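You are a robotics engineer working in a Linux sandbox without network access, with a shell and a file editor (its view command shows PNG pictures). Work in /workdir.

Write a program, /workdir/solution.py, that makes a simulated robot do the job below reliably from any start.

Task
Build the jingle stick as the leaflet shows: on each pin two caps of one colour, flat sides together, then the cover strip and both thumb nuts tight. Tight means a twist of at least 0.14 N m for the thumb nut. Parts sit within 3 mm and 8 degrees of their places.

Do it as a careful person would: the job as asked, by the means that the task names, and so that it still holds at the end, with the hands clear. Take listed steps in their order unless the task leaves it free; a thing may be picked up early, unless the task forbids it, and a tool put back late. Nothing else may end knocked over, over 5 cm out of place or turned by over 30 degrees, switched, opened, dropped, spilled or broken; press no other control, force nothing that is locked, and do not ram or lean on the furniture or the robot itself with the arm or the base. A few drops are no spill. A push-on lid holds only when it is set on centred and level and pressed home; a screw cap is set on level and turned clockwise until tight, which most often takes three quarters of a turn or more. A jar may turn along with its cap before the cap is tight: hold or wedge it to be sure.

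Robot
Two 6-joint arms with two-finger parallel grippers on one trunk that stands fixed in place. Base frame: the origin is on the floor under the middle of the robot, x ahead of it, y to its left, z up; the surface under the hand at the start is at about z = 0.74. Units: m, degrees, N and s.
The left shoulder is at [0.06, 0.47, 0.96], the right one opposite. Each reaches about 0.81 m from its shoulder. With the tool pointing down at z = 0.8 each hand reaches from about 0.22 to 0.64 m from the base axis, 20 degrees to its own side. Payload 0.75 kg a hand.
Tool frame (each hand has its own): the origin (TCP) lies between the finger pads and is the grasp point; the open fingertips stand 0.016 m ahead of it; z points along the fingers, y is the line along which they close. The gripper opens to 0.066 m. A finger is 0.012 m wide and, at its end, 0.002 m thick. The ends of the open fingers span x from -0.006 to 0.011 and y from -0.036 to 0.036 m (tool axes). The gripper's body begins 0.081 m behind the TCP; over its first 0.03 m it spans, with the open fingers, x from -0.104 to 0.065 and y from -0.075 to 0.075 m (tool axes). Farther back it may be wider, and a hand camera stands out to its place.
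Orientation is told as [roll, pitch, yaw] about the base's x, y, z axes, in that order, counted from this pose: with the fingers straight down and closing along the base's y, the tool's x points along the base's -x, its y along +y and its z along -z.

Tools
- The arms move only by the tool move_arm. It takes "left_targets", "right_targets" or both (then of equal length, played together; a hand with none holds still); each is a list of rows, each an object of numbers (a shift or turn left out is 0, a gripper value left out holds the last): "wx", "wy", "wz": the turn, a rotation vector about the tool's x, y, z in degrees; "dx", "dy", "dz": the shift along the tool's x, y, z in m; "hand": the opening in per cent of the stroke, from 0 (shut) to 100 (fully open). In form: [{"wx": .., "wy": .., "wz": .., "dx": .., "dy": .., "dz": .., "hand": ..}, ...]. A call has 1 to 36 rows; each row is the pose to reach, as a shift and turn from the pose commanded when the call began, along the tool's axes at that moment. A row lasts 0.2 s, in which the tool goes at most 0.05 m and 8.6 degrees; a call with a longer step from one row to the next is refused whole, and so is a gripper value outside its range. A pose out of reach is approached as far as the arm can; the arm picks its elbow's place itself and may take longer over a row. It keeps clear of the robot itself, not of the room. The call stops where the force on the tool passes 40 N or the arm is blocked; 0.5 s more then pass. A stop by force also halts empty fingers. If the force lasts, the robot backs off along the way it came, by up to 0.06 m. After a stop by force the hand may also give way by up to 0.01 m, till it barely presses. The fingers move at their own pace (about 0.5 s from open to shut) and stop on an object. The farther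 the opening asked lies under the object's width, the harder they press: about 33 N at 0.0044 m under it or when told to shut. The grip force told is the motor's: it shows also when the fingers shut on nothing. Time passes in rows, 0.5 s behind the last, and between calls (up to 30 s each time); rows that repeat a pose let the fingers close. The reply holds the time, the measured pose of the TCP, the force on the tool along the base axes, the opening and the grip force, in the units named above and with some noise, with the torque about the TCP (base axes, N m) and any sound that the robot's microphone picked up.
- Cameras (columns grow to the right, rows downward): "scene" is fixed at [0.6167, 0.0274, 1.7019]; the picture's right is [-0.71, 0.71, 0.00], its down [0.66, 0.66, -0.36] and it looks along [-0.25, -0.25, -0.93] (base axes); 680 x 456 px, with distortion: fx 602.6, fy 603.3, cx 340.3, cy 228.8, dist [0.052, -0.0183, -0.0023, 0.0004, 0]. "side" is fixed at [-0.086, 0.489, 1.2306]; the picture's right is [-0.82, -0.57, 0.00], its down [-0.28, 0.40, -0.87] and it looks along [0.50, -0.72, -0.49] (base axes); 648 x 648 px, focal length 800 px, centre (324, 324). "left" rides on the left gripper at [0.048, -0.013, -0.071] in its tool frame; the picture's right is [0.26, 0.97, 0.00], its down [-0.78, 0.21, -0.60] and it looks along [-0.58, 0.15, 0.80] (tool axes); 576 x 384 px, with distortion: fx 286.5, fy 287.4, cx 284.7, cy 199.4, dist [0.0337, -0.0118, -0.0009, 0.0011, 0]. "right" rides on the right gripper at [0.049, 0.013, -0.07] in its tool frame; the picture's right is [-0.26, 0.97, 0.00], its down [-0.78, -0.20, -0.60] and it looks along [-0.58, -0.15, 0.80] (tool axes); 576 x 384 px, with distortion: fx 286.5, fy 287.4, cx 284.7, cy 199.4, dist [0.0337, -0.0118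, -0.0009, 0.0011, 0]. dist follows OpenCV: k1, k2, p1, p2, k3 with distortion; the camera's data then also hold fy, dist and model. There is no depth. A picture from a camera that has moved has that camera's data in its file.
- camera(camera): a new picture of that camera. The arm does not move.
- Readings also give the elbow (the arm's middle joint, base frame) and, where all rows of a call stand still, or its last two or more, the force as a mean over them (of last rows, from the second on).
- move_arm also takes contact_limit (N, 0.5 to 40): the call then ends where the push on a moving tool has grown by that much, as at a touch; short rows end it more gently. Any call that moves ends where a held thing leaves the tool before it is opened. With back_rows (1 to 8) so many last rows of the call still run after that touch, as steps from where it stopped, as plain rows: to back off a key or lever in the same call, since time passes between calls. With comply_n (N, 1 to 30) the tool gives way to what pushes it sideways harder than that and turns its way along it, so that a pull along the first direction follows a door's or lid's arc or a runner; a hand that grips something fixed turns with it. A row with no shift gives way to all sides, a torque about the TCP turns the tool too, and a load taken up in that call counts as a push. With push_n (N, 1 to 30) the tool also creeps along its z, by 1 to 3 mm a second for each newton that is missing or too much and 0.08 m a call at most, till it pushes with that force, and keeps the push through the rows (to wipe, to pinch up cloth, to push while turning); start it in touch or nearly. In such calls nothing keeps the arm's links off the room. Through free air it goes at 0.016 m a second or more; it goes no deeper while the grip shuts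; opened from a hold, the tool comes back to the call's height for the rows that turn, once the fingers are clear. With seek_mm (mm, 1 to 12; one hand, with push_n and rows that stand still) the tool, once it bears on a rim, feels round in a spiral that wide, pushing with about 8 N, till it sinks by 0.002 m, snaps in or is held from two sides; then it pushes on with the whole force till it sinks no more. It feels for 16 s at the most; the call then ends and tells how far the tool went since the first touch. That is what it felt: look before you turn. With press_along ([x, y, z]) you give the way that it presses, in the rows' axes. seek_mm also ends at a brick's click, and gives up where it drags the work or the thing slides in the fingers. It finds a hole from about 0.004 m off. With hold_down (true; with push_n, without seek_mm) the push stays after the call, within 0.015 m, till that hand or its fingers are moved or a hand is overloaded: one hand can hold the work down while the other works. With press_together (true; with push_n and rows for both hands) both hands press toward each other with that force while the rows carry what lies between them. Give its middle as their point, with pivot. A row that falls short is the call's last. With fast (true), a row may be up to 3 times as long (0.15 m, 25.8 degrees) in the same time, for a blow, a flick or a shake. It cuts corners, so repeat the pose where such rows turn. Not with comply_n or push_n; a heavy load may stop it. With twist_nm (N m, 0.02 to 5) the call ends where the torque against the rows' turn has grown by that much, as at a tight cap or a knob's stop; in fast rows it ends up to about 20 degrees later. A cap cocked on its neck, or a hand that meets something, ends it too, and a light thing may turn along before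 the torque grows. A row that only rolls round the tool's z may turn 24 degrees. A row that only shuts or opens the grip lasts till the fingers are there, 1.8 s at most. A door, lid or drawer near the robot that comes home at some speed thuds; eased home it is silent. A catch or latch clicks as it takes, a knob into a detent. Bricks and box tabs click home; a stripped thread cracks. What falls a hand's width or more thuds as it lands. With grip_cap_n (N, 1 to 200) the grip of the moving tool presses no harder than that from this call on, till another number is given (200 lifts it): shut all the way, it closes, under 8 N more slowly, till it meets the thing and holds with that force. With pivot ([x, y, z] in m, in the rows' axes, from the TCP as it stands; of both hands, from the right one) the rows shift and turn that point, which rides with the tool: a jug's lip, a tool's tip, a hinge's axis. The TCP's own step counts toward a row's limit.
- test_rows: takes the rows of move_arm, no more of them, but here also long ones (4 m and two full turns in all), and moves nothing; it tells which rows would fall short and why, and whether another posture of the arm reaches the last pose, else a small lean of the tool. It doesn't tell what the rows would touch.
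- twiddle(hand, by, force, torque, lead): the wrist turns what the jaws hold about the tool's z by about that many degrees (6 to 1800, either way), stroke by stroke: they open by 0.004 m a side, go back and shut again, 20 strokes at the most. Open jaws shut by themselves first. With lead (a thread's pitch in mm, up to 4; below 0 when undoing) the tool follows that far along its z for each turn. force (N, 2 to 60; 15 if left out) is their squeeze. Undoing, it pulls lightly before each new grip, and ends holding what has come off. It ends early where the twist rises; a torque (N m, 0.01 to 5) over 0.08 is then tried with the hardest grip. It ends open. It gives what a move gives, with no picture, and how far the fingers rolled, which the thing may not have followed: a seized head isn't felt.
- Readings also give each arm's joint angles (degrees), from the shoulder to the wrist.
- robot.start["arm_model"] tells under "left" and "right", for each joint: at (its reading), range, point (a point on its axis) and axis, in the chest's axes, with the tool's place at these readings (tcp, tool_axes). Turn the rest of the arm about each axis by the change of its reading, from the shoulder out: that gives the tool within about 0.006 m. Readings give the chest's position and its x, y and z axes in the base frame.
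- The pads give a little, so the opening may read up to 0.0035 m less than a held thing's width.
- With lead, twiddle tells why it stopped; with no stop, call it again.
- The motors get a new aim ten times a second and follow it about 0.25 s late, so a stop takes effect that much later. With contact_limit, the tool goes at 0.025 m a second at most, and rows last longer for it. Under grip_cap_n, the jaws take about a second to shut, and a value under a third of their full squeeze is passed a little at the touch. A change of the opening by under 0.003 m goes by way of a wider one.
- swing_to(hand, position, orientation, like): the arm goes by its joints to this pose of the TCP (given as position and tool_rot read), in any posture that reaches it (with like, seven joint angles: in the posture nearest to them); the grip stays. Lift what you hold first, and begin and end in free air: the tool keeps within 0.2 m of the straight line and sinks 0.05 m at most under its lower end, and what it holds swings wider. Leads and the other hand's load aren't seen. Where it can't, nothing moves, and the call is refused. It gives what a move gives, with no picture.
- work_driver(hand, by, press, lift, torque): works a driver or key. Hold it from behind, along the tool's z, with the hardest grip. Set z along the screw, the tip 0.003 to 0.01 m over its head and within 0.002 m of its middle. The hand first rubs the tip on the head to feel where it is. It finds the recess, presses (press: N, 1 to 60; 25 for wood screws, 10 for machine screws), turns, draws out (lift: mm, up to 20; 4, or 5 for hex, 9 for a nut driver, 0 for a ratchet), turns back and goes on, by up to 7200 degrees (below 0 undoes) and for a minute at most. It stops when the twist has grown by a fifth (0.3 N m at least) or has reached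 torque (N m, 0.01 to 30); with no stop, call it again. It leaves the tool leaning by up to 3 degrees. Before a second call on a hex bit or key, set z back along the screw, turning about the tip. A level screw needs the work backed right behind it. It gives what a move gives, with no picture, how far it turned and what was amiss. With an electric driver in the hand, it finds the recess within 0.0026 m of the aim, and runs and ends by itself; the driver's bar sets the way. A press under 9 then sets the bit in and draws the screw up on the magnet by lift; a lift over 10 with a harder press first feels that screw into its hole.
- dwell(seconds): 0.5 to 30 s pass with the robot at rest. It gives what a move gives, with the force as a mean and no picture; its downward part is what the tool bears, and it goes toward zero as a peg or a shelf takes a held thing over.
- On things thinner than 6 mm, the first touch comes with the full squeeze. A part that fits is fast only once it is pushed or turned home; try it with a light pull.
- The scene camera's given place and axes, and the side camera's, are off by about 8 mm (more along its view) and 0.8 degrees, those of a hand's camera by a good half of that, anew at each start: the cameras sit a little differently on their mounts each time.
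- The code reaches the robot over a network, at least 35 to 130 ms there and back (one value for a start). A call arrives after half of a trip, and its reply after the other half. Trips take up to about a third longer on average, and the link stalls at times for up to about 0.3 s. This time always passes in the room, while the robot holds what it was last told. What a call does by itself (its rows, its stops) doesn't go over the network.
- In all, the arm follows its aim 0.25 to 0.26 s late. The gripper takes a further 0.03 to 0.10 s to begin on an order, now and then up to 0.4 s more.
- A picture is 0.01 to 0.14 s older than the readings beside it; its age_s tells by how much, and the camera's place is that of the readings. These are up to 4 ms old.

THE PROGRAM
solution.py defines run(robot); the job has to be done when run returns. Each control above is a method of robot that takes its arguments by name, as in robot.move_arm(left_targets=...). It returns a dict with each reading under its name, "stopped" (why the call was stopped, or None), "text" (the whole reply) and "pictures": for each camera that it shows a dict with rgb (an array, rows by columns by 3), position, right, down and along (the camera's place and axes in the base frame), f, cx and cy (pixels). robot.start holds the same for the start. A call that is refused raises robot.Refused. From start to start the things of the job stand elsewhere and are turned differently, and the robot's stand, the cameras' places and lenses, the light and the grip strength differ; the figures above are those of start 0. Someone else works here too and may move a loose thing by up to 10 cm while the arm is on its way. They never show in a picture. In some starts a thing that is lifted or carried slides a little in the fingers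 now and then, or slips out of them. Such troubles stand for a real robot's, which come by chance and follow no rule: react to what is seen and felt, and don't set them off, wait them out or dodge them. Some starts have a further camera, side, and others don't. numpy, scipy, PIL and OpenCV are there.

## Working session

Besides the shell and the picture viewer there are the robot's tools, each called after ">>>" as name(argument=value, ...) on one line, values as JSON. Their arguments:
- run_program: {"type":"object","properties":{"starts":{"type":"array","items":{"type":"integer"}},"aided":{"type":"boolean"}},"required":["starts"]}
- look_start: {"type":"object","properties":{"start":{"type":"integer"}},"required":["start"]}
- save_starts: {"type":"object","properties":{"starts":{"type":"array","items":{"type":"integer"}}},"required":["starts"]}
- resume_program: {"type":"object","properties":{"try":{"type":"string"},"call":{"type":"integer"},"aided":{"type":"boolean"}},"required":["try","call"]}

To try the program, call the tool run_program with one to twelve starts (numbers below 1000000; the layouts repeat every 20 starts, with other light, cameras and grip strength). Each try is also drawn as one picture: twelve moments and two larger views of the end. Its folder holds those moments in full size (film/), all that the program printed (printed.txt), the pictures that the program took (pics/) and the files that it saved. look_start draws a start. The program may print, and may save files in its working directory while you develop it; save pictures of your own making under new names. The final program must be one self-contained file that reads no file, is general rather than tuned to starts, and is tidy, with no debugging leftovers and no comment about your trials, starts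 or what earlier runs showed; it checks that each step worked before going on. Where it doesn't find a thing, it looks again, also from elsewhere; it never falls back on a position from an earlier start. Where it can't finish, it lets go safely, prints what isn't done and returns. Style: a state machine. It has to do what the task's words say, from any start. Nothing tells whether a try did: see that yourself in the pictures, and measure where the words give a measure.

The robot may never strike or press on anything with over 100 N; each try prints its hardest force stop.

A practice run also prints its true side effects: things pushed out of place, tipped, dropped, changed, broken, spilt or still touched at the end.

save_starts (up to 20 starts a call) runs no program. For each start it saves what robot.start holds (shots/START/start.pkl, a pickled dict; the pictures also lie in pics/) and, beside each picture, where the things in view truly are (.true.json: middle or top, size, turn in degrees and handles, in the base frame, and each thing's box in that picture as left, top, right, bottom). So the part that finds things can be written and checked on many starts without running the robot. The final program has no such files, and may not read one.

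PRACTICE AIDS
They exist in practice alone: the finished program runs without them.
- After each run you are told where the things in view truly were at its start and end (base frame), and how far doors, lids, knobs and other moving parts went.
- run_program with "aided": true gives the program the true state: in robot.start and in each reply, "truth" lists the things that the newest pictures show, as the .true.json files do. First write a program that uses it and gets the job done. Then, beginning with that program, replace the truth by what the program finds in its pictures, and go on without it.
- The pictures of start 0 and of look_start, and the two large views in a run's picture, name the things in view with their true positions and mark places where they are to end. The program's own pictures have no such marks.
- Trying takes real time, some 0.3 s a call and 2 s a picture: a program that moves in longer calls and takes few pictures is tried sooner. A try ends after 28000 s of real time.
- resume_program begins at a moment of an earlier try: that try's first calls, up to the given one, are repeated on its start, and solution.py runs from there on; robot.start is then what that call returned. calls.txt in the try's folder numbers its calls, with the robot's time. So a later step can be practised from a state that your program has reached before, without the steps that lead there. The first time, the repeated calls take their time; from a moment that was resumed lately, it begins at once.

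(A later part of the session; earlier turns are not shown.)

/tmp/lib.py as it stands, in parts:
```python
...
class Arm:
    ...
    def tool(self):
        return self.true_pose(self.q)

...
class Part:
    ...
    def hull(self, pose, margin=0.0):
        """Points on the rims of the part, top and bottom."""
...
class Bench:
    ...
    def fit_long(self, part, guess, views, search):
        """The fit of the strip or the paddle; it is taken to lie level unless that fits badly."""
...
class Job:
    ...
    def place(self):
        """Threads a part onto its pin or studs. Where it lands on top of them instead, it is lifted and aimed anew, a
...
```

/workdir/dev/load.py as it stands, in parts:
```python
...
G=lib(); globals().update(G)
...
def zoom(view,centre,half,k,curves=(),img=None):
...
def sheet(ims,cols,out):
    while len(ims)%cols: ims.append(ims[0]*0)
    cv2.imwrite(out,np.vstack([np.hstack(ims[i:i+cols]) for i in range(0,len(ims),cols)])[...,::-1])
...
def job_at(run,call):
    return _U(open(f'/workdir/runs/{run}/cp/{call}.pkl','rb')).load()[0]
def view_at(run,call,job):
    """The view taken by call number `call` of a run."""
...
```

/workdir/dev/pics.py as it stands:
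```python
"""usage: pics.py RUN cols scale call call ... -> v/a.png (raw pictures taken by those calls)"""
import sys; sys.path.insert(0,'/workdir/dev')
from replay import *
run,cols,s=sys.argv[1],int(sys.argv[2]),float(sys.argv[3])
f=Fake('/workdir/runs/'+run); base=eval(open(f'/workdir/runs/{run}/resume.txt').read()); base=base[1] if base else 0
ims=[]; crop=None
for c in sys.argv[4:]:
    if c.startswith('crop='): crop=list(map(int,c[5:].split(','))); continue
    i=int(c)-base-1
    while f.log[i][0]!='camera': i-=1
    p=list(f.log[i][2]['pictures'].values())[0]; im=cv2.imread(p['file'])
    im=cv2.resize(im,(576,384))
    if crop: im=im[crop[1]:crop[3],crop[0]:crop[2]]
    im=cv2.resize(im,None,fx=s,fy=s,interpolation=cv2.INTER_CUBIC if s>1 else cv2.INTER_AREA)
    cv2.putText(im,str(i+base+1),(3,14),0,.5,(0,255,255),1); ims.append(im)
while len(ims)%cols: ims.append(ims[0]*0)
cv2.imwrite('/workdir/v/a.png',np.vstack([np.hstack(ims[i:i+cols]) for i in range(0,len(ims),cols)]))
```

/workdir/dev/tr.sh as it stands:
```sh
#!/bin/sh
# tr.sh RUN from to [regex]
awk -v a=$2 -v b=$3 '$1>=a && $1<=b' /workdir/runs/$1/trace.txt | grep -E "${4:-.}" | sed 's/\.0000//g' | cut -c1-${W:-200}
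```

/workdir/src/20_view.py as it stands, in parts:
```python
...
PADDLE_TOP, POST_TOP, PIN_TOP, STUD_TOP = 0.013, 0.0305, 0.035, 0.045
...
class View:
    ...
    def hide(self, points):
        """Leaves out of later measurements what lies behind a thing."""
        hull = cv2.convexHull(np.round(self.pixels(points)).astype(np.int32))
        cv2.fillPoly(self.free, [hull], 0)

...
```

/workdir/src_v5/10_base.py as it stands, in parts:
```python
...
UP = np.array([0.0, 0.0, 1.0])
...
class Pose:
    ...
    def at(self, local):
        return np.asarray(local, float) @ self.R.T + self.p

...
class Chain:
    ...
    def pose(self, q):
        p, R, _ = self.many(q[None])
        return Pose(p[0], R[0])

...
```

```bash
cd /workdir; python dev/pics.py 032_start32 3 0.9 $(grep camera runs/032_start32/calls.txt | awk '$1>=226&&$1<=240{print $1}' | head -6); cp v/a.png v/b.png;  python dev/pics.py 032_start31 3 0.9 $(grep camera runs/032_start31/calls.txt | awk '$1>=363&&$1<=380{print $1}' | head -6); dev/tr.sh 032_start32 222 270 "==|measure|found|seated|SETB|thread|down"; dev/tr.sh 032_start31 305 426 "==|measure|found|seated|SETB|thread|down|in hand"
```

```text
223 measure paddle [0.2651 -0.1049 0.7495] moved [-0.04 0.52 -0.09] 0.0990 lean 0.1769 [30 0 0 0 0 0 19 0 0 0 22] [31 0 0 0 0 0 20 0 0 0 22] [0.06 0.06]
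228 thread True [2.09 -0.15 -4.81] [-1.40 -2 -0.80]
230 down miss [2.21 1.50 1.12] [-0.60 0.60 -0.60]
232 == check_seat red cap the lower red cap
235 measure paddle [0.2662 -0.1048 0.7490] moved [1.07 0.13 -0.51] 0.0101 lean 0.0510 [78 30 8 0 0 0 0 0 0 37 65] [79 31 8 0 0 0 0 0 0 38 65] [0.08 0.11]
235 measure red cap [0.2702 -0.1696 0.7681] moved [0.08 1.07 3.11] 0 lean 8.44 [65 10] [65 20] [0.10 0.06]
235 seated [-1.06 0.14 3.11] 8.44
235 SETBACK the lower red cap does not sit right
235 == recover red cap the lower red cap
235 == choose red cap the lower red cap
235 == search paddle None
237 found paddle [0.2667 -0.1037 0.7491] [0.00 0.00 1.00] -86.5 0.99
237 == choose paddle None
237 == choose red cap None
237 == fetch nut the upper yellow cap
237 == pick yellow cap the upper yellow cap
241 measure yellow cap [0.3519 -0.3404 0.7591] moved [0.54 -0.11 -1.16] 0 lean 0.8994 [63 20] [63 20] [0.05 0.05]
244 measure yellow cap [0.3518 -0.3405 0.7589] moved [-0.02 -0.05 -0.21] 0 lean 1.21 [63 20] [63 20] [0.05 0.04]
252 == place yellow cap the upper yellow cap
256 measure paddle [0.2663 -0.1050 0.7492] moved [-0.38 -1.23 0.09] 0.0498 lean 0.1582 [35 0 0 0 0 0 0 20 10 65 16 0] [38 0 0 0 0 0 0 22 10 65 17 0] [0.04 0.19]
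262 thread True [0.92 -0.96 -5.08] [1.20 3.10 0.20]
264 down miss [-0.53 -1.10 -1.42] [-0.30 -0.10 -0.70]
266 == check_seat yellow cap the upper yellow cap
269 measure paddle [0.2659 -0.1057 0.7486] moved [-0.34 -0.69 -0.54] 0.0622 lean 0.0140 [89 17 3 0 0 0 0 21 33 4 65 54] [93 38 3 0 0 0 0 21 33 4 65 55] [0.05 0.12]
269 measure yellow cap [0.2638 -0.0845 0.7722] moved [-0.70 -0.78 1.58] 0 lean 1.39 [36 0] [36 0] [0.19 0.12]
269 seated [0.73 -0.75 1.58] 0
269 == choose yellow cap the upper yellow cap
269 == fetch nut the upper green cap
269 == pick green cap the upper green cap
307 measure green cap [0.3784 0.0080 0.7519] moved [0.20 0.13 2.21] 0 lean 0.3993 [46 20] [48 20] [0.06 0.05]
310 measure green cap [0.3784 0.0080 0.7518] moved [-0.02 -0.01 -0.10] 0 lean 0.4697 [63 20] [63 20] [0.05 0.04]
316 in hand [3.74 0.03 13.5] slid [-0.76 0.03 0.01] [-0.24 0.34 0.01] [43 20] [53 20] 0.0304 30
316 == place green cap the upper green cap
318 in hand [4.29 0.25 13.6] slid [0.55 0.22 0.11] [-1.95 -0.37 0.07] [45 20] [53 20] 0.0304 29.7
320 in hand [4.22 0.19 13.7] slid [-0.07 -0.06 0.07] [-0.59 0.71 0.02] [45 20] [53 20] 0.0304 30.3
320 measure paddle [0.2684 -0.1300 0.7493] moved [0.32 1.23 -0.57] 0.0196 lean 0.1714 [24 0 0 0 0 0 0 0 0 20 64 0 0] [26 0 0 0 0 0 0 0 0 21 65 0 0] [0.03 0.21]
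322 in hand [4.21 0.13 13.8] slid [-0.01 -0.06 0.06] [-0.16 0.33 0.00] [37 20] [39 20] 0.0304 29.7
327 thread False [-3.79 2.34 -4.33] [0.50 1.30 8.70]
328 in hand [3.68 -0.37 13.6] slid [-0.53 -0.50 -0.22] [-2.70 27.6 0.97] [32 6] [38 6] 0.0304 29.7
329 SETBACK the green cap can't be brought to its place as it is held
329 == recover green cap the upper green cap
334 found paddle [0.2678 -0.1311 0.7491] [0.00 0.00 1] -89.3 0.98
334 == set_down green cap the upper green cap
337 in hand [3.75 -0.18 13.5] slid [0.07 0.19 -0.04] [1.73 0.06 -0.32] [50 20] [55 20] 0.0304 29.8
342 == search green cap the upper green cap
344 found green cap [0.4203 -0.3877 0.7511] [0.00 -0.00 -1] -180 1
344 == choose green cap the upper green cap
344 == fetch nut the upper green cap
344 == pick green cap the upper green cap
348 measure green cap [0.4205 -0.3878 0.7512] moved [0.22 -0.14 0.11] 0 lean 1.49 [62 20] [63 20] [0.06 0.05]
351 measure green cap [0.4205 -0.3878 0.7511] moved [-0.02 -0.02 -0.11] 0 lean 1.49 [63 20] [63 20] [0.05 0.04]
356 in hand [2.14 -0.00 12.6] slid [0.08 -0.00 0.03] [-0.38 0.40 -0.00] [48 20] [55 20] 0.0313 30.1
356 == place green cap the upper green cap
358 in hand [2.14 0.00 12.6] slid [-0.01 0.01 0.01] [0.03 0.32 0.00] [41 20] [46 20] 0.0313 30.1
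360 in hand [2.12 -0.02 12.6] slid [-0.02 -0.02 0.01] [-0.03 -0.07 0.00] [49 20] [54 20] 0.0313 30.1
360 measure paddle [0.2678 -0.1302 0.7491] moved [0.02 0.95 -0.03] 0.0311 lean 0.0817 [31 0 0 0 0 0 0 0 0 17 64 19 2] [33 0 0 0 0 0 0 0 0 18 65 20 3] [0.04 0.20]
362 in hand [2.12 -0.03 12.7] slid [-0.00 -0.01 0.06] [-0.50 0.61 0.00] [35 13] [40 13] 0.0309 30.2
367 thread True [0.14 -0.11 -7.86] [2 1.10 -0.10]
368 in hand [2.93 1.07 13.6] slid [0.81 1.10 0.90] [-1.32 27.7 0.31] [25 0] [28 0] 0.0304 30.4
369 down miss [1.12 2.20 1.66] [1.30 2.90 2.10]
371 == check_seat green cap the upper green cap
374 measure paddle [0.2649 -0.1337 0.7505] moved [-2.91 -3.46 1.42] 0.1750 lean 0.1652 [80 22 4 0 0 0 0 10 19 22 23 65 33] [81 24 4 0 0 0 0 13 19 22 26 65 33] [0.07 0.14]
374 measure green cap [0.2654 -0.1567 0.7772] moved [0.10 -1.02 4.68] 0 lean 15.8 [35 0] [35 0] [0.20 0.12]
374 seated [1.02 0.09 4.68] 15.8
374 SETBACK the upper green cap does not sit right
374 == recover green cap the upper green cap
374 == choose green cap the upper green cap
374 == search paddle None
376 found paddle [0.2657 -0.1332 0.7492] [-0.00 0.00 1] -89.1 0.99
376 == choose paddle None
376 == pick green cap None
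380 measure green cap [0.2661 -0.1558 0.7757] moved [0.69 0.85 -1.53] 0 lean 16.4 [39 0] [39 0] [0.13 0.13]
383 measure green cap [0.2661 -0.1560 0.7758] moved [0.06 -0.21 0.11] 0 lean 18.7 [40 0] [40 0] [0.12 0.11]
388 in hand [2.63 -0.28 11.4] slid [-1.34 -0.28 -0.06] [0.13 3.60 -0.01] [34 20] [41 20] 0.0313 29.5
388 == set_down green cap None
390 in hand [2.71 -0.24 11.3] slid [0.08 0.03 -0.05] [0.37 -0.72 -0.04] [47 20] [55 20] 0.0313 30
395 == search green cap None
397 found green cap [0.4203 -0.1500 0.7508] [-0.00 0.00 -1] 180 1
397 == choose green cap None
397 == fetch nut the upper green cap
397 == pick green cap the upper green cap
401 measure green cap [0.4202 -0.1498 0.7514] moved [-0.06 0.16 0.54] 0 lean 0.8045 [63 20] [63 20] [0.05 0.05]
404 measure green cap [0.4202 -0.1499 0.7511] moved [-0.02 -0.05 -0.28] 0 lean 1.07 [63 20] [63 20] [0.05 0.04]
409 in hand [3.19 -0.00 13.7] slid [-0.28 -0.00 0.05] [-0.11 0.97 0.00] [47 20] [54 20] 0.0313 29.8
409 == place green cap the upper green cap
411 in hand [3.20 -0.01 13.8] slid [0.01 -0.01 0.05] [-0.13 1.08 0.00] [41 20] [47 20] 0.0313 29.2
413 in hand [3.18 0.00 13.8] slid [-0.02 0.01 0.02] [0.45 -0.25 -0.00] [48 20] [54 20] 0.0313 30
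413 measure paddle [0.2646 -0.1337 0.7497] moved [-1.10 -0.41 0.50] 0.0023 lean 0.3251 [24 0 0 0 0 0 0 0 0 1 56 0 0] [25 0 0 0 0 0 0 0 0 7 65 0 0] [0.03 0.21]
415 in hand [3.21 -0.05 13.8] slid [0.03 -0.05 0.02] [-0.60 -0.35 0.00] [34 13] [40 13] 0.0313 30.4
418 thread True [1.36 -1.49 -6.22] [1.60 0.80 -0.30]
419 in hand [3.05 -0.04 13.8] slid [-0.17 0.01 0.01] [-0.30 -0.23 0.00] [28 0] [34 0] 0.0313 29.8
420 down miss [0.29 0.01 -0.20] [-0.30 -0.70 0.20]
422 == check_seat green cap the upper green cap
425 measure paddle [0.2635 -0.1346 0.7497] moved [-1.05 -0.90 0.05] 0.1813 lean 0.1985 [95 31 5 0 0 0 0 19 24 24 11 65 24] [101 31 5 0 0 0 0 30 26 24 11 65 25] [0.04 0.12]
425 measure green cap [0.2646 -0.1563 0.7730] moved [0.66 0.29 1.27] 0 lean 0.3058 [36 0] [36 0] [0.19 0.14]
425 seated [-0.27 0.66 1.27] 0
425 == choose green cap the upper green cap
425 == fetch nut the upper red cap
425 == pick red cap the upper red cap
```

```bash
cd /workdir; sed -n 95,270p src/30_arm.py; dev/tr.sh 032_start32 325 414 "==|measure|found|seated|SETB|thread|down|in hand"
```

```text
    # Moving

    def follow(self, path, grip=None):
        """Takes the joints through a list of angles, a row or a few for each. A joint that moves is aimed beyond its goal
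        by the friction's dead band; at rest it is aimed at the band's middle, so that it does not creep on."""
        q, way, aims = self.q, np.zeros(6), [self.aim]
        for goal in path:
            moving = np.abs(goal - q) > np.radians([0.03, 0.02, 0.03, 0.06, 0.05, 0.08])
            q, way = np.where(moving, goal, q), np.where(moving, np.sign(goal - q), way)
            aims.append(q + self.bias + way * self.band)
        before = self.q
        self.play(aims + [aims[-1], q + self.bias], grip)
        slipped = np.sign(self.q - before) * (way == 0) * (np.abs(self.q - before) > np.radians(0.15))
        self.learn(way + slipped, np.clip(q - self.q - slipped * self.band, -0.025, 0.025))

    def play(self, aims, grip):
        """Aims the joints at a list of angles, the first being the present aim."""
        steps = []
        for last, aim in zip(aims, aims[1:]):
            a, b = self.chain.pose(last), self.chain.pose(aim)
            steps += list(np.linspace(last, aim, int(max(length(b.p - a.p) / 0.045, turn_between(a, b) / 0.14)) + 2)[1:])
        for part in np.array_split(steps, (len(steps) + 35) // 36):
            start = self.chain.pose(self.aim).inverse()
            stopped = self.send([self.row(start @ self.chain.pose(aim), grip) for aim in part], part[-1])
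            if stopped:
                raise Setback(stopped)

    def learn(self, way, miss):
        """Corrects the friction model by where the joints that moved came to rest."""
        reversed_ = way * self.way < 0
        self.band = np.clip(self.band + 0.06 * reversed_ * way * miss, 0.6 * self.BAND, 1.5 * self.BAND)
        self.bias += self.LEARNING * miss * np.abs(way)
        self.way = np.where(way != 0, way, self.way)

    @staticmethod
    def row(step, grip):
        row = dict(zip(("dx", "dy", "dz", "wx", "wy", "wz"), np.r_[step.p, np.degrees(turn_of(step.R))].tolist()))
        if grip is not None:
            row["hand"] = float(np.clip(100 * grip / STROKE, 0, 100))
        return row

    def send(self, rows, aim, **options):
        """Plays rows that end with the joints aimed at aim, and tells why they were stopped if they were."""
        try:
            reply = self.robot.move_arm(**{self.side + "_targets": rows}, **options)
        except self.robot.Refused as refusal:
            raise Setback(f"a move was refused: {refusal}") from refusal
        self.take(reply)
        self.aim = self.q + self.bias if reply["stopped"] else aim
        return reply["stopped"]

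    def line(self, pose, step=0.01, grip=None):
        """Goes straight to a true pose, by step metres a row."""
        start, q, path = self.tool, self.q, []
        rows = int(max(length(pose.p - start.p) / step, turn_between(start, pose) / min(12 * step, 0.11))) + 1
        for k in range(rows):
            q, reached = self.chain.joints(start.toward(pose, (k + 1) / rows), q, self.true_many)
            if not reached:
                raise Setback("a move is out of reach")
            path.append(q)
        self.follow(path, grip)

    def lift(self, height, grip=None):
        self.follow(self.riser(self.q, self.tool.p[2] + height, 0.006)[1:], grip)

    def glide(self, place, step=0.003):
        """Goes straight to a place without turning."""
        self.line(Pose(place, self.tool.R), step)

    def settle(self, pose, within, height, lean, tries=6, slant=(0.0, 0.0)):
        """Creeps up on a true pose, or on the line through it with that slant, until it is met. The big joints stop less
        surely than the wrist's, so each step uses those that promise the smallest miss."""
        weigh = np.diag(1 / np.array([within, within, height, lean, lean, 0.005]))
        weigh[:2, 2] = -np.array(slant) / within
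        for attempt in range(tries):
            p, R, jacobian = self.true_many(self.q[None])
            miss = weigh @ np.r_[pose.p - p[0], turn_of(pose.R @ R[0].T)]
            if max(length(miss[:2]), abs(miss[2]), length(miss[3:5]), abs(miss[5])) < 1 + 0.12 * attempt:
                return
            J, options = weigh @ jacobian[0], []
            for big in np.ndindex(2, 2, 2):
                step = np.linalg.lstsq(J * np.r_[big, 1, 1, 1], miss, rcond=None)[0] * np.r_[big, 1, 1, 1]
                doubt = (step != 0) * np.where(step * self.way < 0, 1.5, 1.0) * self.DOUBT
                options.append((length(J @ step - miss) ** 2 + length(J * doubt) ** 2, step))
            step = min(options, key=lambda option: option[0])[1]
            step[np.linalg.norm(J * step, axis=0) < 0.4] = 0
            run_up = np.sign(step) * self.JUMP * (np.abs(step) < self.JUMP)
            rows = int(length((jacobian[0] @ step)[:3]) / 0.004) + 1
            self.follow([self.q - run_up] * 2 * int(run_up.any()) + list(np.linspace(self.q, self.q + step, rows + 1)[1:]))

    def thread(self, pose, within, lean, depth):
        """Passes down through a true pose more exactly than a straight move would, along the arc of the shoulder alone,
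        and tells whether it got to about that depth below."""
        shoulder = self.true_many(self.q[None])[2][0, :3, 1]
        arc = shoulder / shoulder[2]
        self.settle(pose.shifted(0.0065 * arc), within, 0.003, lean, 16, arc[:2])
        for _ in range(3):
            dip = np.eye(6)[1] * (pose.p[2] - depth - self.tool.p[2]) / shoulder[2]
            self.follow(list(np.linspace(self.q, self.q + dip, 4)[1:]))
            if self.tool.p[2] < pose.p[2] - 0.65 * depth:
                return True
        return False

    def swing_path(self, start, goal):
        """A path by the joints, in steps that a row can take."""
        p, R, _ = self.chain.many(np.linspace(start, goal, 13))
        shift = np.linalg.norm(np.diff(p, axis=0), axis=1).max() * 12
        spin = max(length(turn_of(a.T @ b)) for a, b in zip(R, R[1:])) * 12
        return list(np.linspace(start, goal, int(max(shift / 0.036, spin / 0.12)) + 2)[1:])

    def at_height(self, q, z):
        """The joint angles that put the tool straight above or below where q does."""
        pose = self.true_pose(q)
        moved, reached = self.chain.joints(pose.shifted(UP * (z - pose.p[2])), q, self.true_many)
        return moved if reached else q

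    def riser(self, q, z, step=0.015):
        """The joint angles on the way straight up to the height z."""
        path, start = [q], self.true_pose(q).p[2]
        for height in np.linspace(start, z, int(np.ceil(max(z - start, 0) / step)) + 1)[1:]:
            path.append(self.at_height(path[-1], height))
        return path

    def travel(self, pose, floor, grip=None):
        """Goes to a true pose through free air; floor gives the least height for each tool pose on the way."""
        goal = self.posture(pose)
        if goal is None:
            raise Setback("a place is out of reach")
        here = self.tool
        if length((pose.p - here.p)[:2]) < 0.015 and turn_between(here, pose) < 0.15:
            return self.line(pose, 0.012, grip)
        swing = [self.q] + self.swing_path(self.q, goal)
        heights = ndimage.maximum_filter1d([floor(self.true_pose(q)) for q in swing], 3)
        heights = np.maximum(heights, np.linspace(here.p[2], pose.p[2], len(swing)))
        over = [self.at_height(q, z) for q, z in zip(swing[1:-1], heights[1:-1])]
        self.follow(self.riser(self.q, heights[0])[1:] + over + self.riser(goal, heights[-1])[::-1], grip)

    @property
    def wrist(self):
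        """The last joint's angle, counted clockwise as seen from the arm."""
        return self.q[5] * self.chain.clockwise

    def roll(self, angle, pace, **options):
        """Turns the hand clockwise about its own axis, by pace radians a row, and tells why it stopped if it did."""
        turns = np.linspace(0, np.degrees(angle), int(abs(angle) / pace) + 2)[1:]
        aim = self.aim + angle * self.chain.clockwise * np.eye(6)[5]
        return self.send([{"wz": float(degrees)} for degrees in turns], aim, **options)

    def feel(self):
        """Turns the hand a small step clockwise and gives the twist that this takes."""
        self.roll(np.radians(3.3), 0.1)
        return self.twist

    def grip(self, width):
        """Opens or shuts the fingers with the arm at rest."""
        self.send([self.row(Pose(np.zeros(3)), width)], self.aim)

    # Looking

    def look(self):
        return View(self.robot.camera(camera=self.side)["pictures"][self.side], self.cast, self)

    def look_pose(self, target, yaw, tilt, distance):
        """The tool pose from which a point shows in the free part of the picture, ahead of the fingertips."""
        R = tool_attitude(yaw, tilt)
        spot = self.mount.p + distance * unit([-0.3, 0.05 * self.sign, 1.0])
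        return Pose(target - R @ spot, R)

    def park(self):
        place = self.chain.shoulder + [0.29, 0.0, 0.0]
        place[1:] = 0.5 * self.sign, TABLE_Z + 0.27
        if length(self.tool.p - place) > 0.03:
            self.travel(Pose(place, HAND_DOWN), overhead)


328 measure red cap [0.4081 0.0526 0.7588] moved [0.37 0.23 -0.11] 0 lean 0.7876 [31 0] [31 3] [0.17 0.08]
331 measure red cap [0.4079 0.0525 0.7591] moved [-0.18 -0.07 0.30] 0 lean 0.3524 [65 20] [65 20] [0.08 0.06]
340 in hand [3.23 0.10 13.6] slid [0.58 0.10 0.07] [-0.34 -0.73 0.03] [50 20] [53 20] 0.0312 33.4
340 == place red cap the upper red cap
342 in hand [3.44 0.03 13.7] slid [0.21 -0.08 0.12] [0.14 -1.02 -0.01] [49 20] [54 20] 0.0312 33.3
344 in hand [3.40 0.08 13.8] slid [-0.04 0.05 0.06] [-0.14 0.75 0.01] [49 20] [54 20] 0.0312 33.1
344 measure paddle [0.2644 -0.1036 0.7482] moved [-0.64 2.20 -1.20] 0.1238 lean 0.2601 [47 0 0 0 0 0 0 15 36 0 22 44 15 6] [57 0 0 0 0 0 0 16 38 0 23 45 20 6] [0.04 0.27]
346 in hand [3.26 0.05 13.9] slid [-0.14 -0.04 0.10] [0.14 -0.85 -0.01] [46 20] [52 20] 0.0312 32.8
351 thread True [-1.35 -1.20 -7.61] [-1.80 0.80 1.70]
352 in hand [3.55 -0.65 11.2] slid [0.29 -0.69 -2.75] [3.55 34.6 -1.98] [42 1] [44 11] 0.0312 32.6
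353 down miss [-2.28 3.19 1.16] [-1.30 2.10 2.50]
355 == check_seat red cap the upper red cap
358 measure paddle [0.2681 -0.1162 0.7494] moved [3.66 -12.7 1.20] 0.1297 lean 0.1713 [76 17 8 0 0 0 0 0 0 9 14 37 6 34] [79 17 8 0 0 0 0 0 0 10 14 37 7 34] [0.03 0.10]
358 measure red cap [0.2730 -0.1836 0.7671] moved [0.40 -1.57 -4.39] 0 lean 0.96 [25 0] [25 0] [0.24 0.32]
358 SETBACK the red cap is not where it was
358 == recover red cap the upper red cap
358 == choose red cap the upper red cap
358 == search paddle None
360 found paddle [0.2688 -0.1158 0.7493] [0.00 -0.00 1.00] -86.2 0.94
360 == choose paddle None
360 == search red cap None
362 found red cap [0.2687 -0.1702 0.7738] [0.22 -0.73 -0.65] -179.8 1
362 == choose red cap None
362 == pick red cap None
366 measure red cap [0.2685 -0.1706 0.7758] moved [-0.20 -0.31 2.00] 0 lean 48.6 [43 0] [43 0] [0.11 0.12]
369 measure red cap [0.2686 -0.1706 0.7755] moved [0.05 -0.03 -0.23] 0 lean 48.0 [46 0] [46 0] [0.07 0.10]
377 in hand [2.53 -0.00 12.1] slid [0.80 -0.00 0.09] [2.66 -2.68 -0.53] [46 20] [48 20] 0.0309 32.9
377 == set_down red cap None
379 in hand [2.48 -0.06 12.2] slid [-0.05 -0.06 0.08] [0.52 -0.31 -0.10] [51 20] [53 20] 0.0309 32.8
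383 == search red cap None
385 found red cap [0.4188 -0.1603 0.7516] [-0.00 0.00 -1] 180 1
385 == choose red cap None
385 == fetch nut the upper red cap
385 == pick red cap the upper red cap
389 measure red cap [0.4191 -0.1602 0.7509] moved [0.26 0.12 -0.69] 0 lean 0.2844 [63 20] [63 20] [0.05 0.05]
392 measure red cap [0.4191 -0.1602 0.7509] moved [0.01 -0.01 0.02] 0 lean 0.4480 [63 20] [63 20] [0.05 0.04]
397 in hand [3.39 0.02 13.2] slid [0.45 0.02 0.05] [-0.22 0.50 0.00] [48 20] [51 20] 0.0307 33.4
397 == place red cap the upper red cap
399 in hand [3.40 0.01 13.2] slid [0.01 -0.01 -0.01] [0.10 0.09 0.00] [42 20] [44 20] 0.0307 33.4
401 in hand [3.40 0.01 13.2] slid [0.00 0.00 0.03] [-0.16 -0.10 0.00] [49 20] [51 20] 0.0307 33.1
401 measure paddle [0.2683 -0.1174 0.7493] moved [-0.44 -1.58 0.01] 0.1114 lean 0.0805 [34 0 0 0 0 0 0 0 0 0 11 65 0 10] [37 0 0 0 0 0 0 0 0 0 21 65 0 10] [0.06 0.22]
403 in hand [3.39 0.01 13.2] slid [-0.01 -0.00 0.00] [-0.23 0.53 0.00] [34 16] [37 16] 0.0307 33.2
406 thread True [1.09 -0.41 -6.83] [0 0 -1.70]
407 in hand [3.35 -0.01 13.2] slid [-0.04 -0.02 -0.00] [-0.14 0.26 0.00] [31 0] [33 0] 0.0307 33.1
408 down miss [-0.82 -0.72 -1.85] [0.80 1.80 -2.10]
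410 == check_seat red cap the upper red cap
413 measure paddle [0.2681 -0.1174 0.7494] moved [-0.26 0.01 0.10] -0.0874 lean 0.0859 [69 31 8 0 0 0 0 0 0 15 18 8 19 33] [70 43 8 0 0 0 0 0 0 15 18 8 19 33] [0.09 0.11]
413 measure red cap [0.2714 -0.1842 0.7723] moved [-1.00 -0.95 0.93] 0 lean 1.66 [37 0] [37 0] [0.18 0.13]
413 seated [0.89 -1.07 0.93] 0
413 == choose red cap the upper red cap
413 == fetch nut the cover strip
413 == pick strip the cover strip
```

```bash
cd /workdir; python dev/pics.py 032_start31 3 1.0 358 360 362 368 372 374
```

```text
(no output)
```

View /workdir/v/a.png

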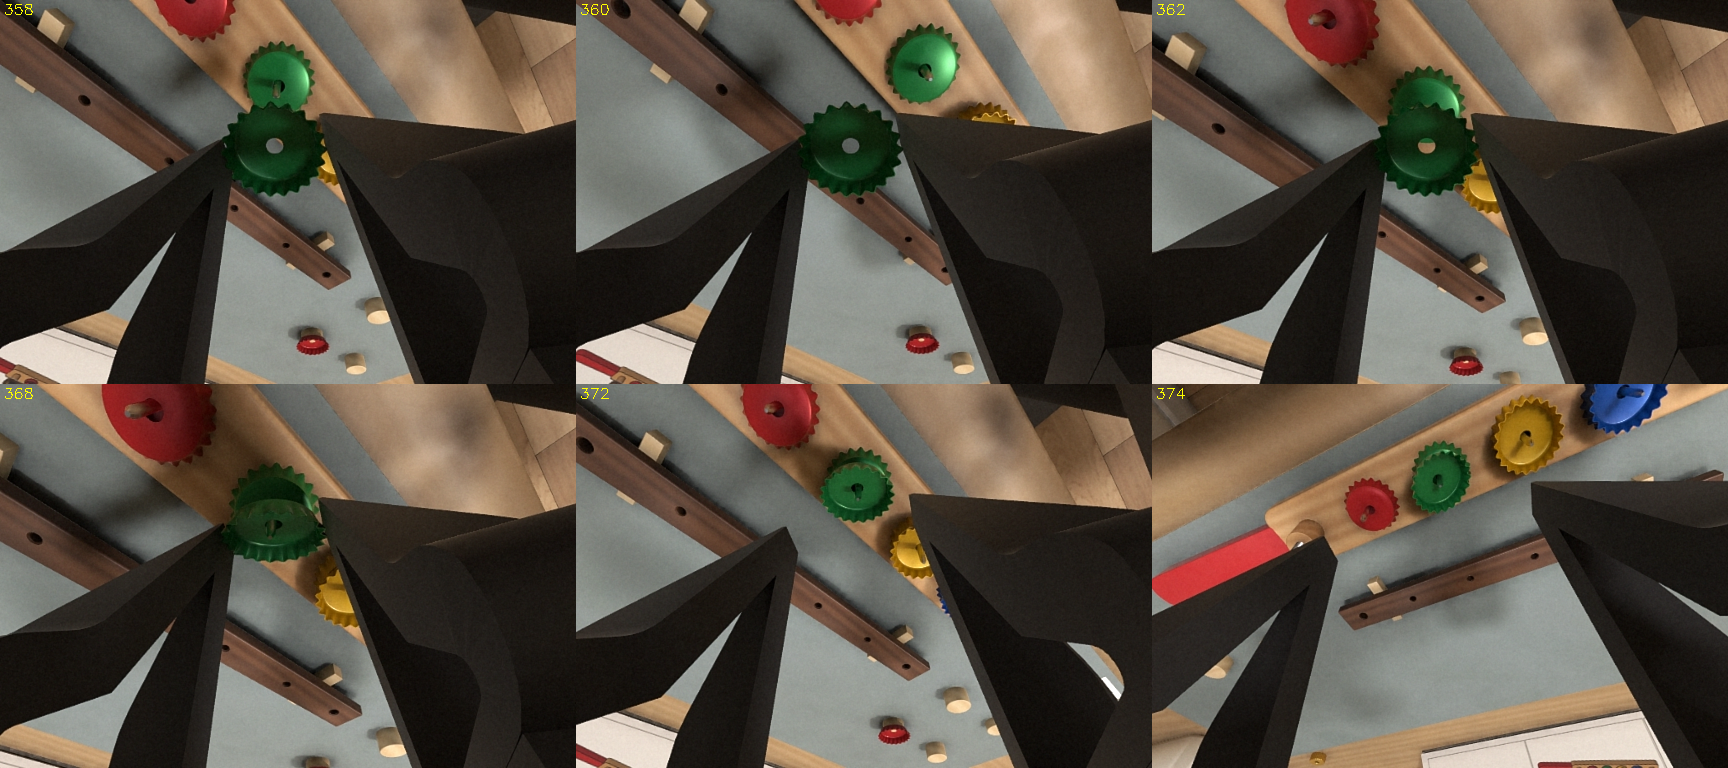

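```bash
cd /workdir; grep -nE "^(PIN|CAP|STUD|POST|PADDLE|DOT|NUT)" src/10_base.py; sed -n '/def edges/,/^def \|^class /p' src/20_view.py | head -50; cat > dev/t7.py <<'EOF'
"""zoom on target pins in flank views: t7.py RUN.."""
import sys,os,re; sys.path.insert(0,'/workdir/dev')
from load import *
G['note']=lambda *a:None
ims=[]
for run in sys.argv[1:]:
    tr=open(f'/workdir/runs/{run}/trace.txt').read().splitlines()
    cams=[int(l.split()[0]) for l in open(f'/workdir/runs/{run}/calls.txt').read().splitlines() if l.endswith('camera')]
    for i,l in enumerate(tr):
        if '== place' not in l or 'upper' not in l: continue
        c0=int(l.split()[0]); cs=[c for c in cams if c>c0][:2]
        job=job_at(run,c0); b=job.bench; seat=job.seat
        views=[view_at(run,c,job) for c in cs]
        for v in views: v.hide(job.part.hull(v.tool@job.held,0.002))
        F=b.fit_long(b.paddle,b.paddle.pose,views,0.006)
        tip=F.pose.at([seat.place[0],0,PIN_TOP])
        for v in views: ims.append(zoom(v,tip-0.004*UP,0.009,200,[np.array([tip,tip-0.005*UP,tip-0.01*UP])]))
sheet(ims,8,'/workdir/v/a.png')
EOF
python dev/t7.py 032_start31 032_start32 032_start21 032_start23
```

```text
    def edges(self, uv, normal, score, reach, least):
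        """How far along each normal the score falls off, and whether it clearly does so. Without a score, the points
        ring a hole or a stud, and whatever differs from the colour round it counts as inside."""
        t = np.arange(-np.ceil(reach) - 4, np.ceil(reach) + 4.1, 0.5)
        places = uv[:, None] + normal[:, None] * t[:, None]
        colours = sample(self.rgb, places)
        if score is None:
            logs = np.log(colours)
            logs -= np.median(logs[:, -5:].reshape(-1, 3), axis=0)
            level = logs.mean(2)
            profile = np.minimum(np.abs(level) + 1.5 * np.linalg.norm(logs - level[..., None], axis=2), 0.7)
        else:
            profile = sample(score, places)
        rows = np.arange(len(uv))[:, None]
        fall = profile[:, 4:-12] - profile[:, 12:-4]
        k = (fall * (1 - 0.4 * (t[8:-8] / (reach + 0.5)) ** 2)).argmax(1)[:, None] + 8
        found = fall[rows, k - 8][:, 0] > least
        window = colours[rows, k + np.arange(-6, 7)]
        change, beyond = window[:, :3].mean(1) - window[:, -3:].mean(1), unit(window[:, -3:].mean(1))
        change -= 0.7 * (change * beyond).sum(1, keepdims=True) * beyond
        slope = np.maximum(((window[:, :-2] - window[:, 2:]) * change[:, None]).sum(2), 0)
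        weight = np.maximum(slope - 0.5 * slope.max(1, keepdims=True), 0) + 1e-9
        offset = t[k[:, 0]] + weight @ np.arange(-2.5, 2.6, 0.5) / weight.sum(1)
        found &= sample(self.free, places)[rows, k + np.array([-4, 0, 6])].min(1) > 0.99
        return offset, found

    def blobs(self, material, level=0.5):
        """Patches of a material: outline, outlines of their holes."""
        mask = (self.score(material) > level).astype(np.uint8)
        mask = cv2.morphologyEx(mask, cv2.MORPH_OPEN, np.ones((2, 2), np.uint8), anchor=(0, 0))
        mask = np.roll(mask, (1, 1), (0, 1))
        outlines, tree = cv2.findContours(mask, cv2.RETR_CCOMP, cv2.CHAIN_APPROX_NONE)
        for i, outline in enumerate(outlines):
            if tree[0, i, 3] < 0 and len(outline) >= 12:
                yield outline, [hole for j, hole in enumerate(outlines) if tree[0, j, 3] == i]

    def around(self, outline, image, gap=4.0):
        """The image's values on a ring just outside an outline."""
        points = outline[:, 0].astype(float)
        return sample(image, (points + gap * unit(points - points.mean(0)))[None])[0]
```

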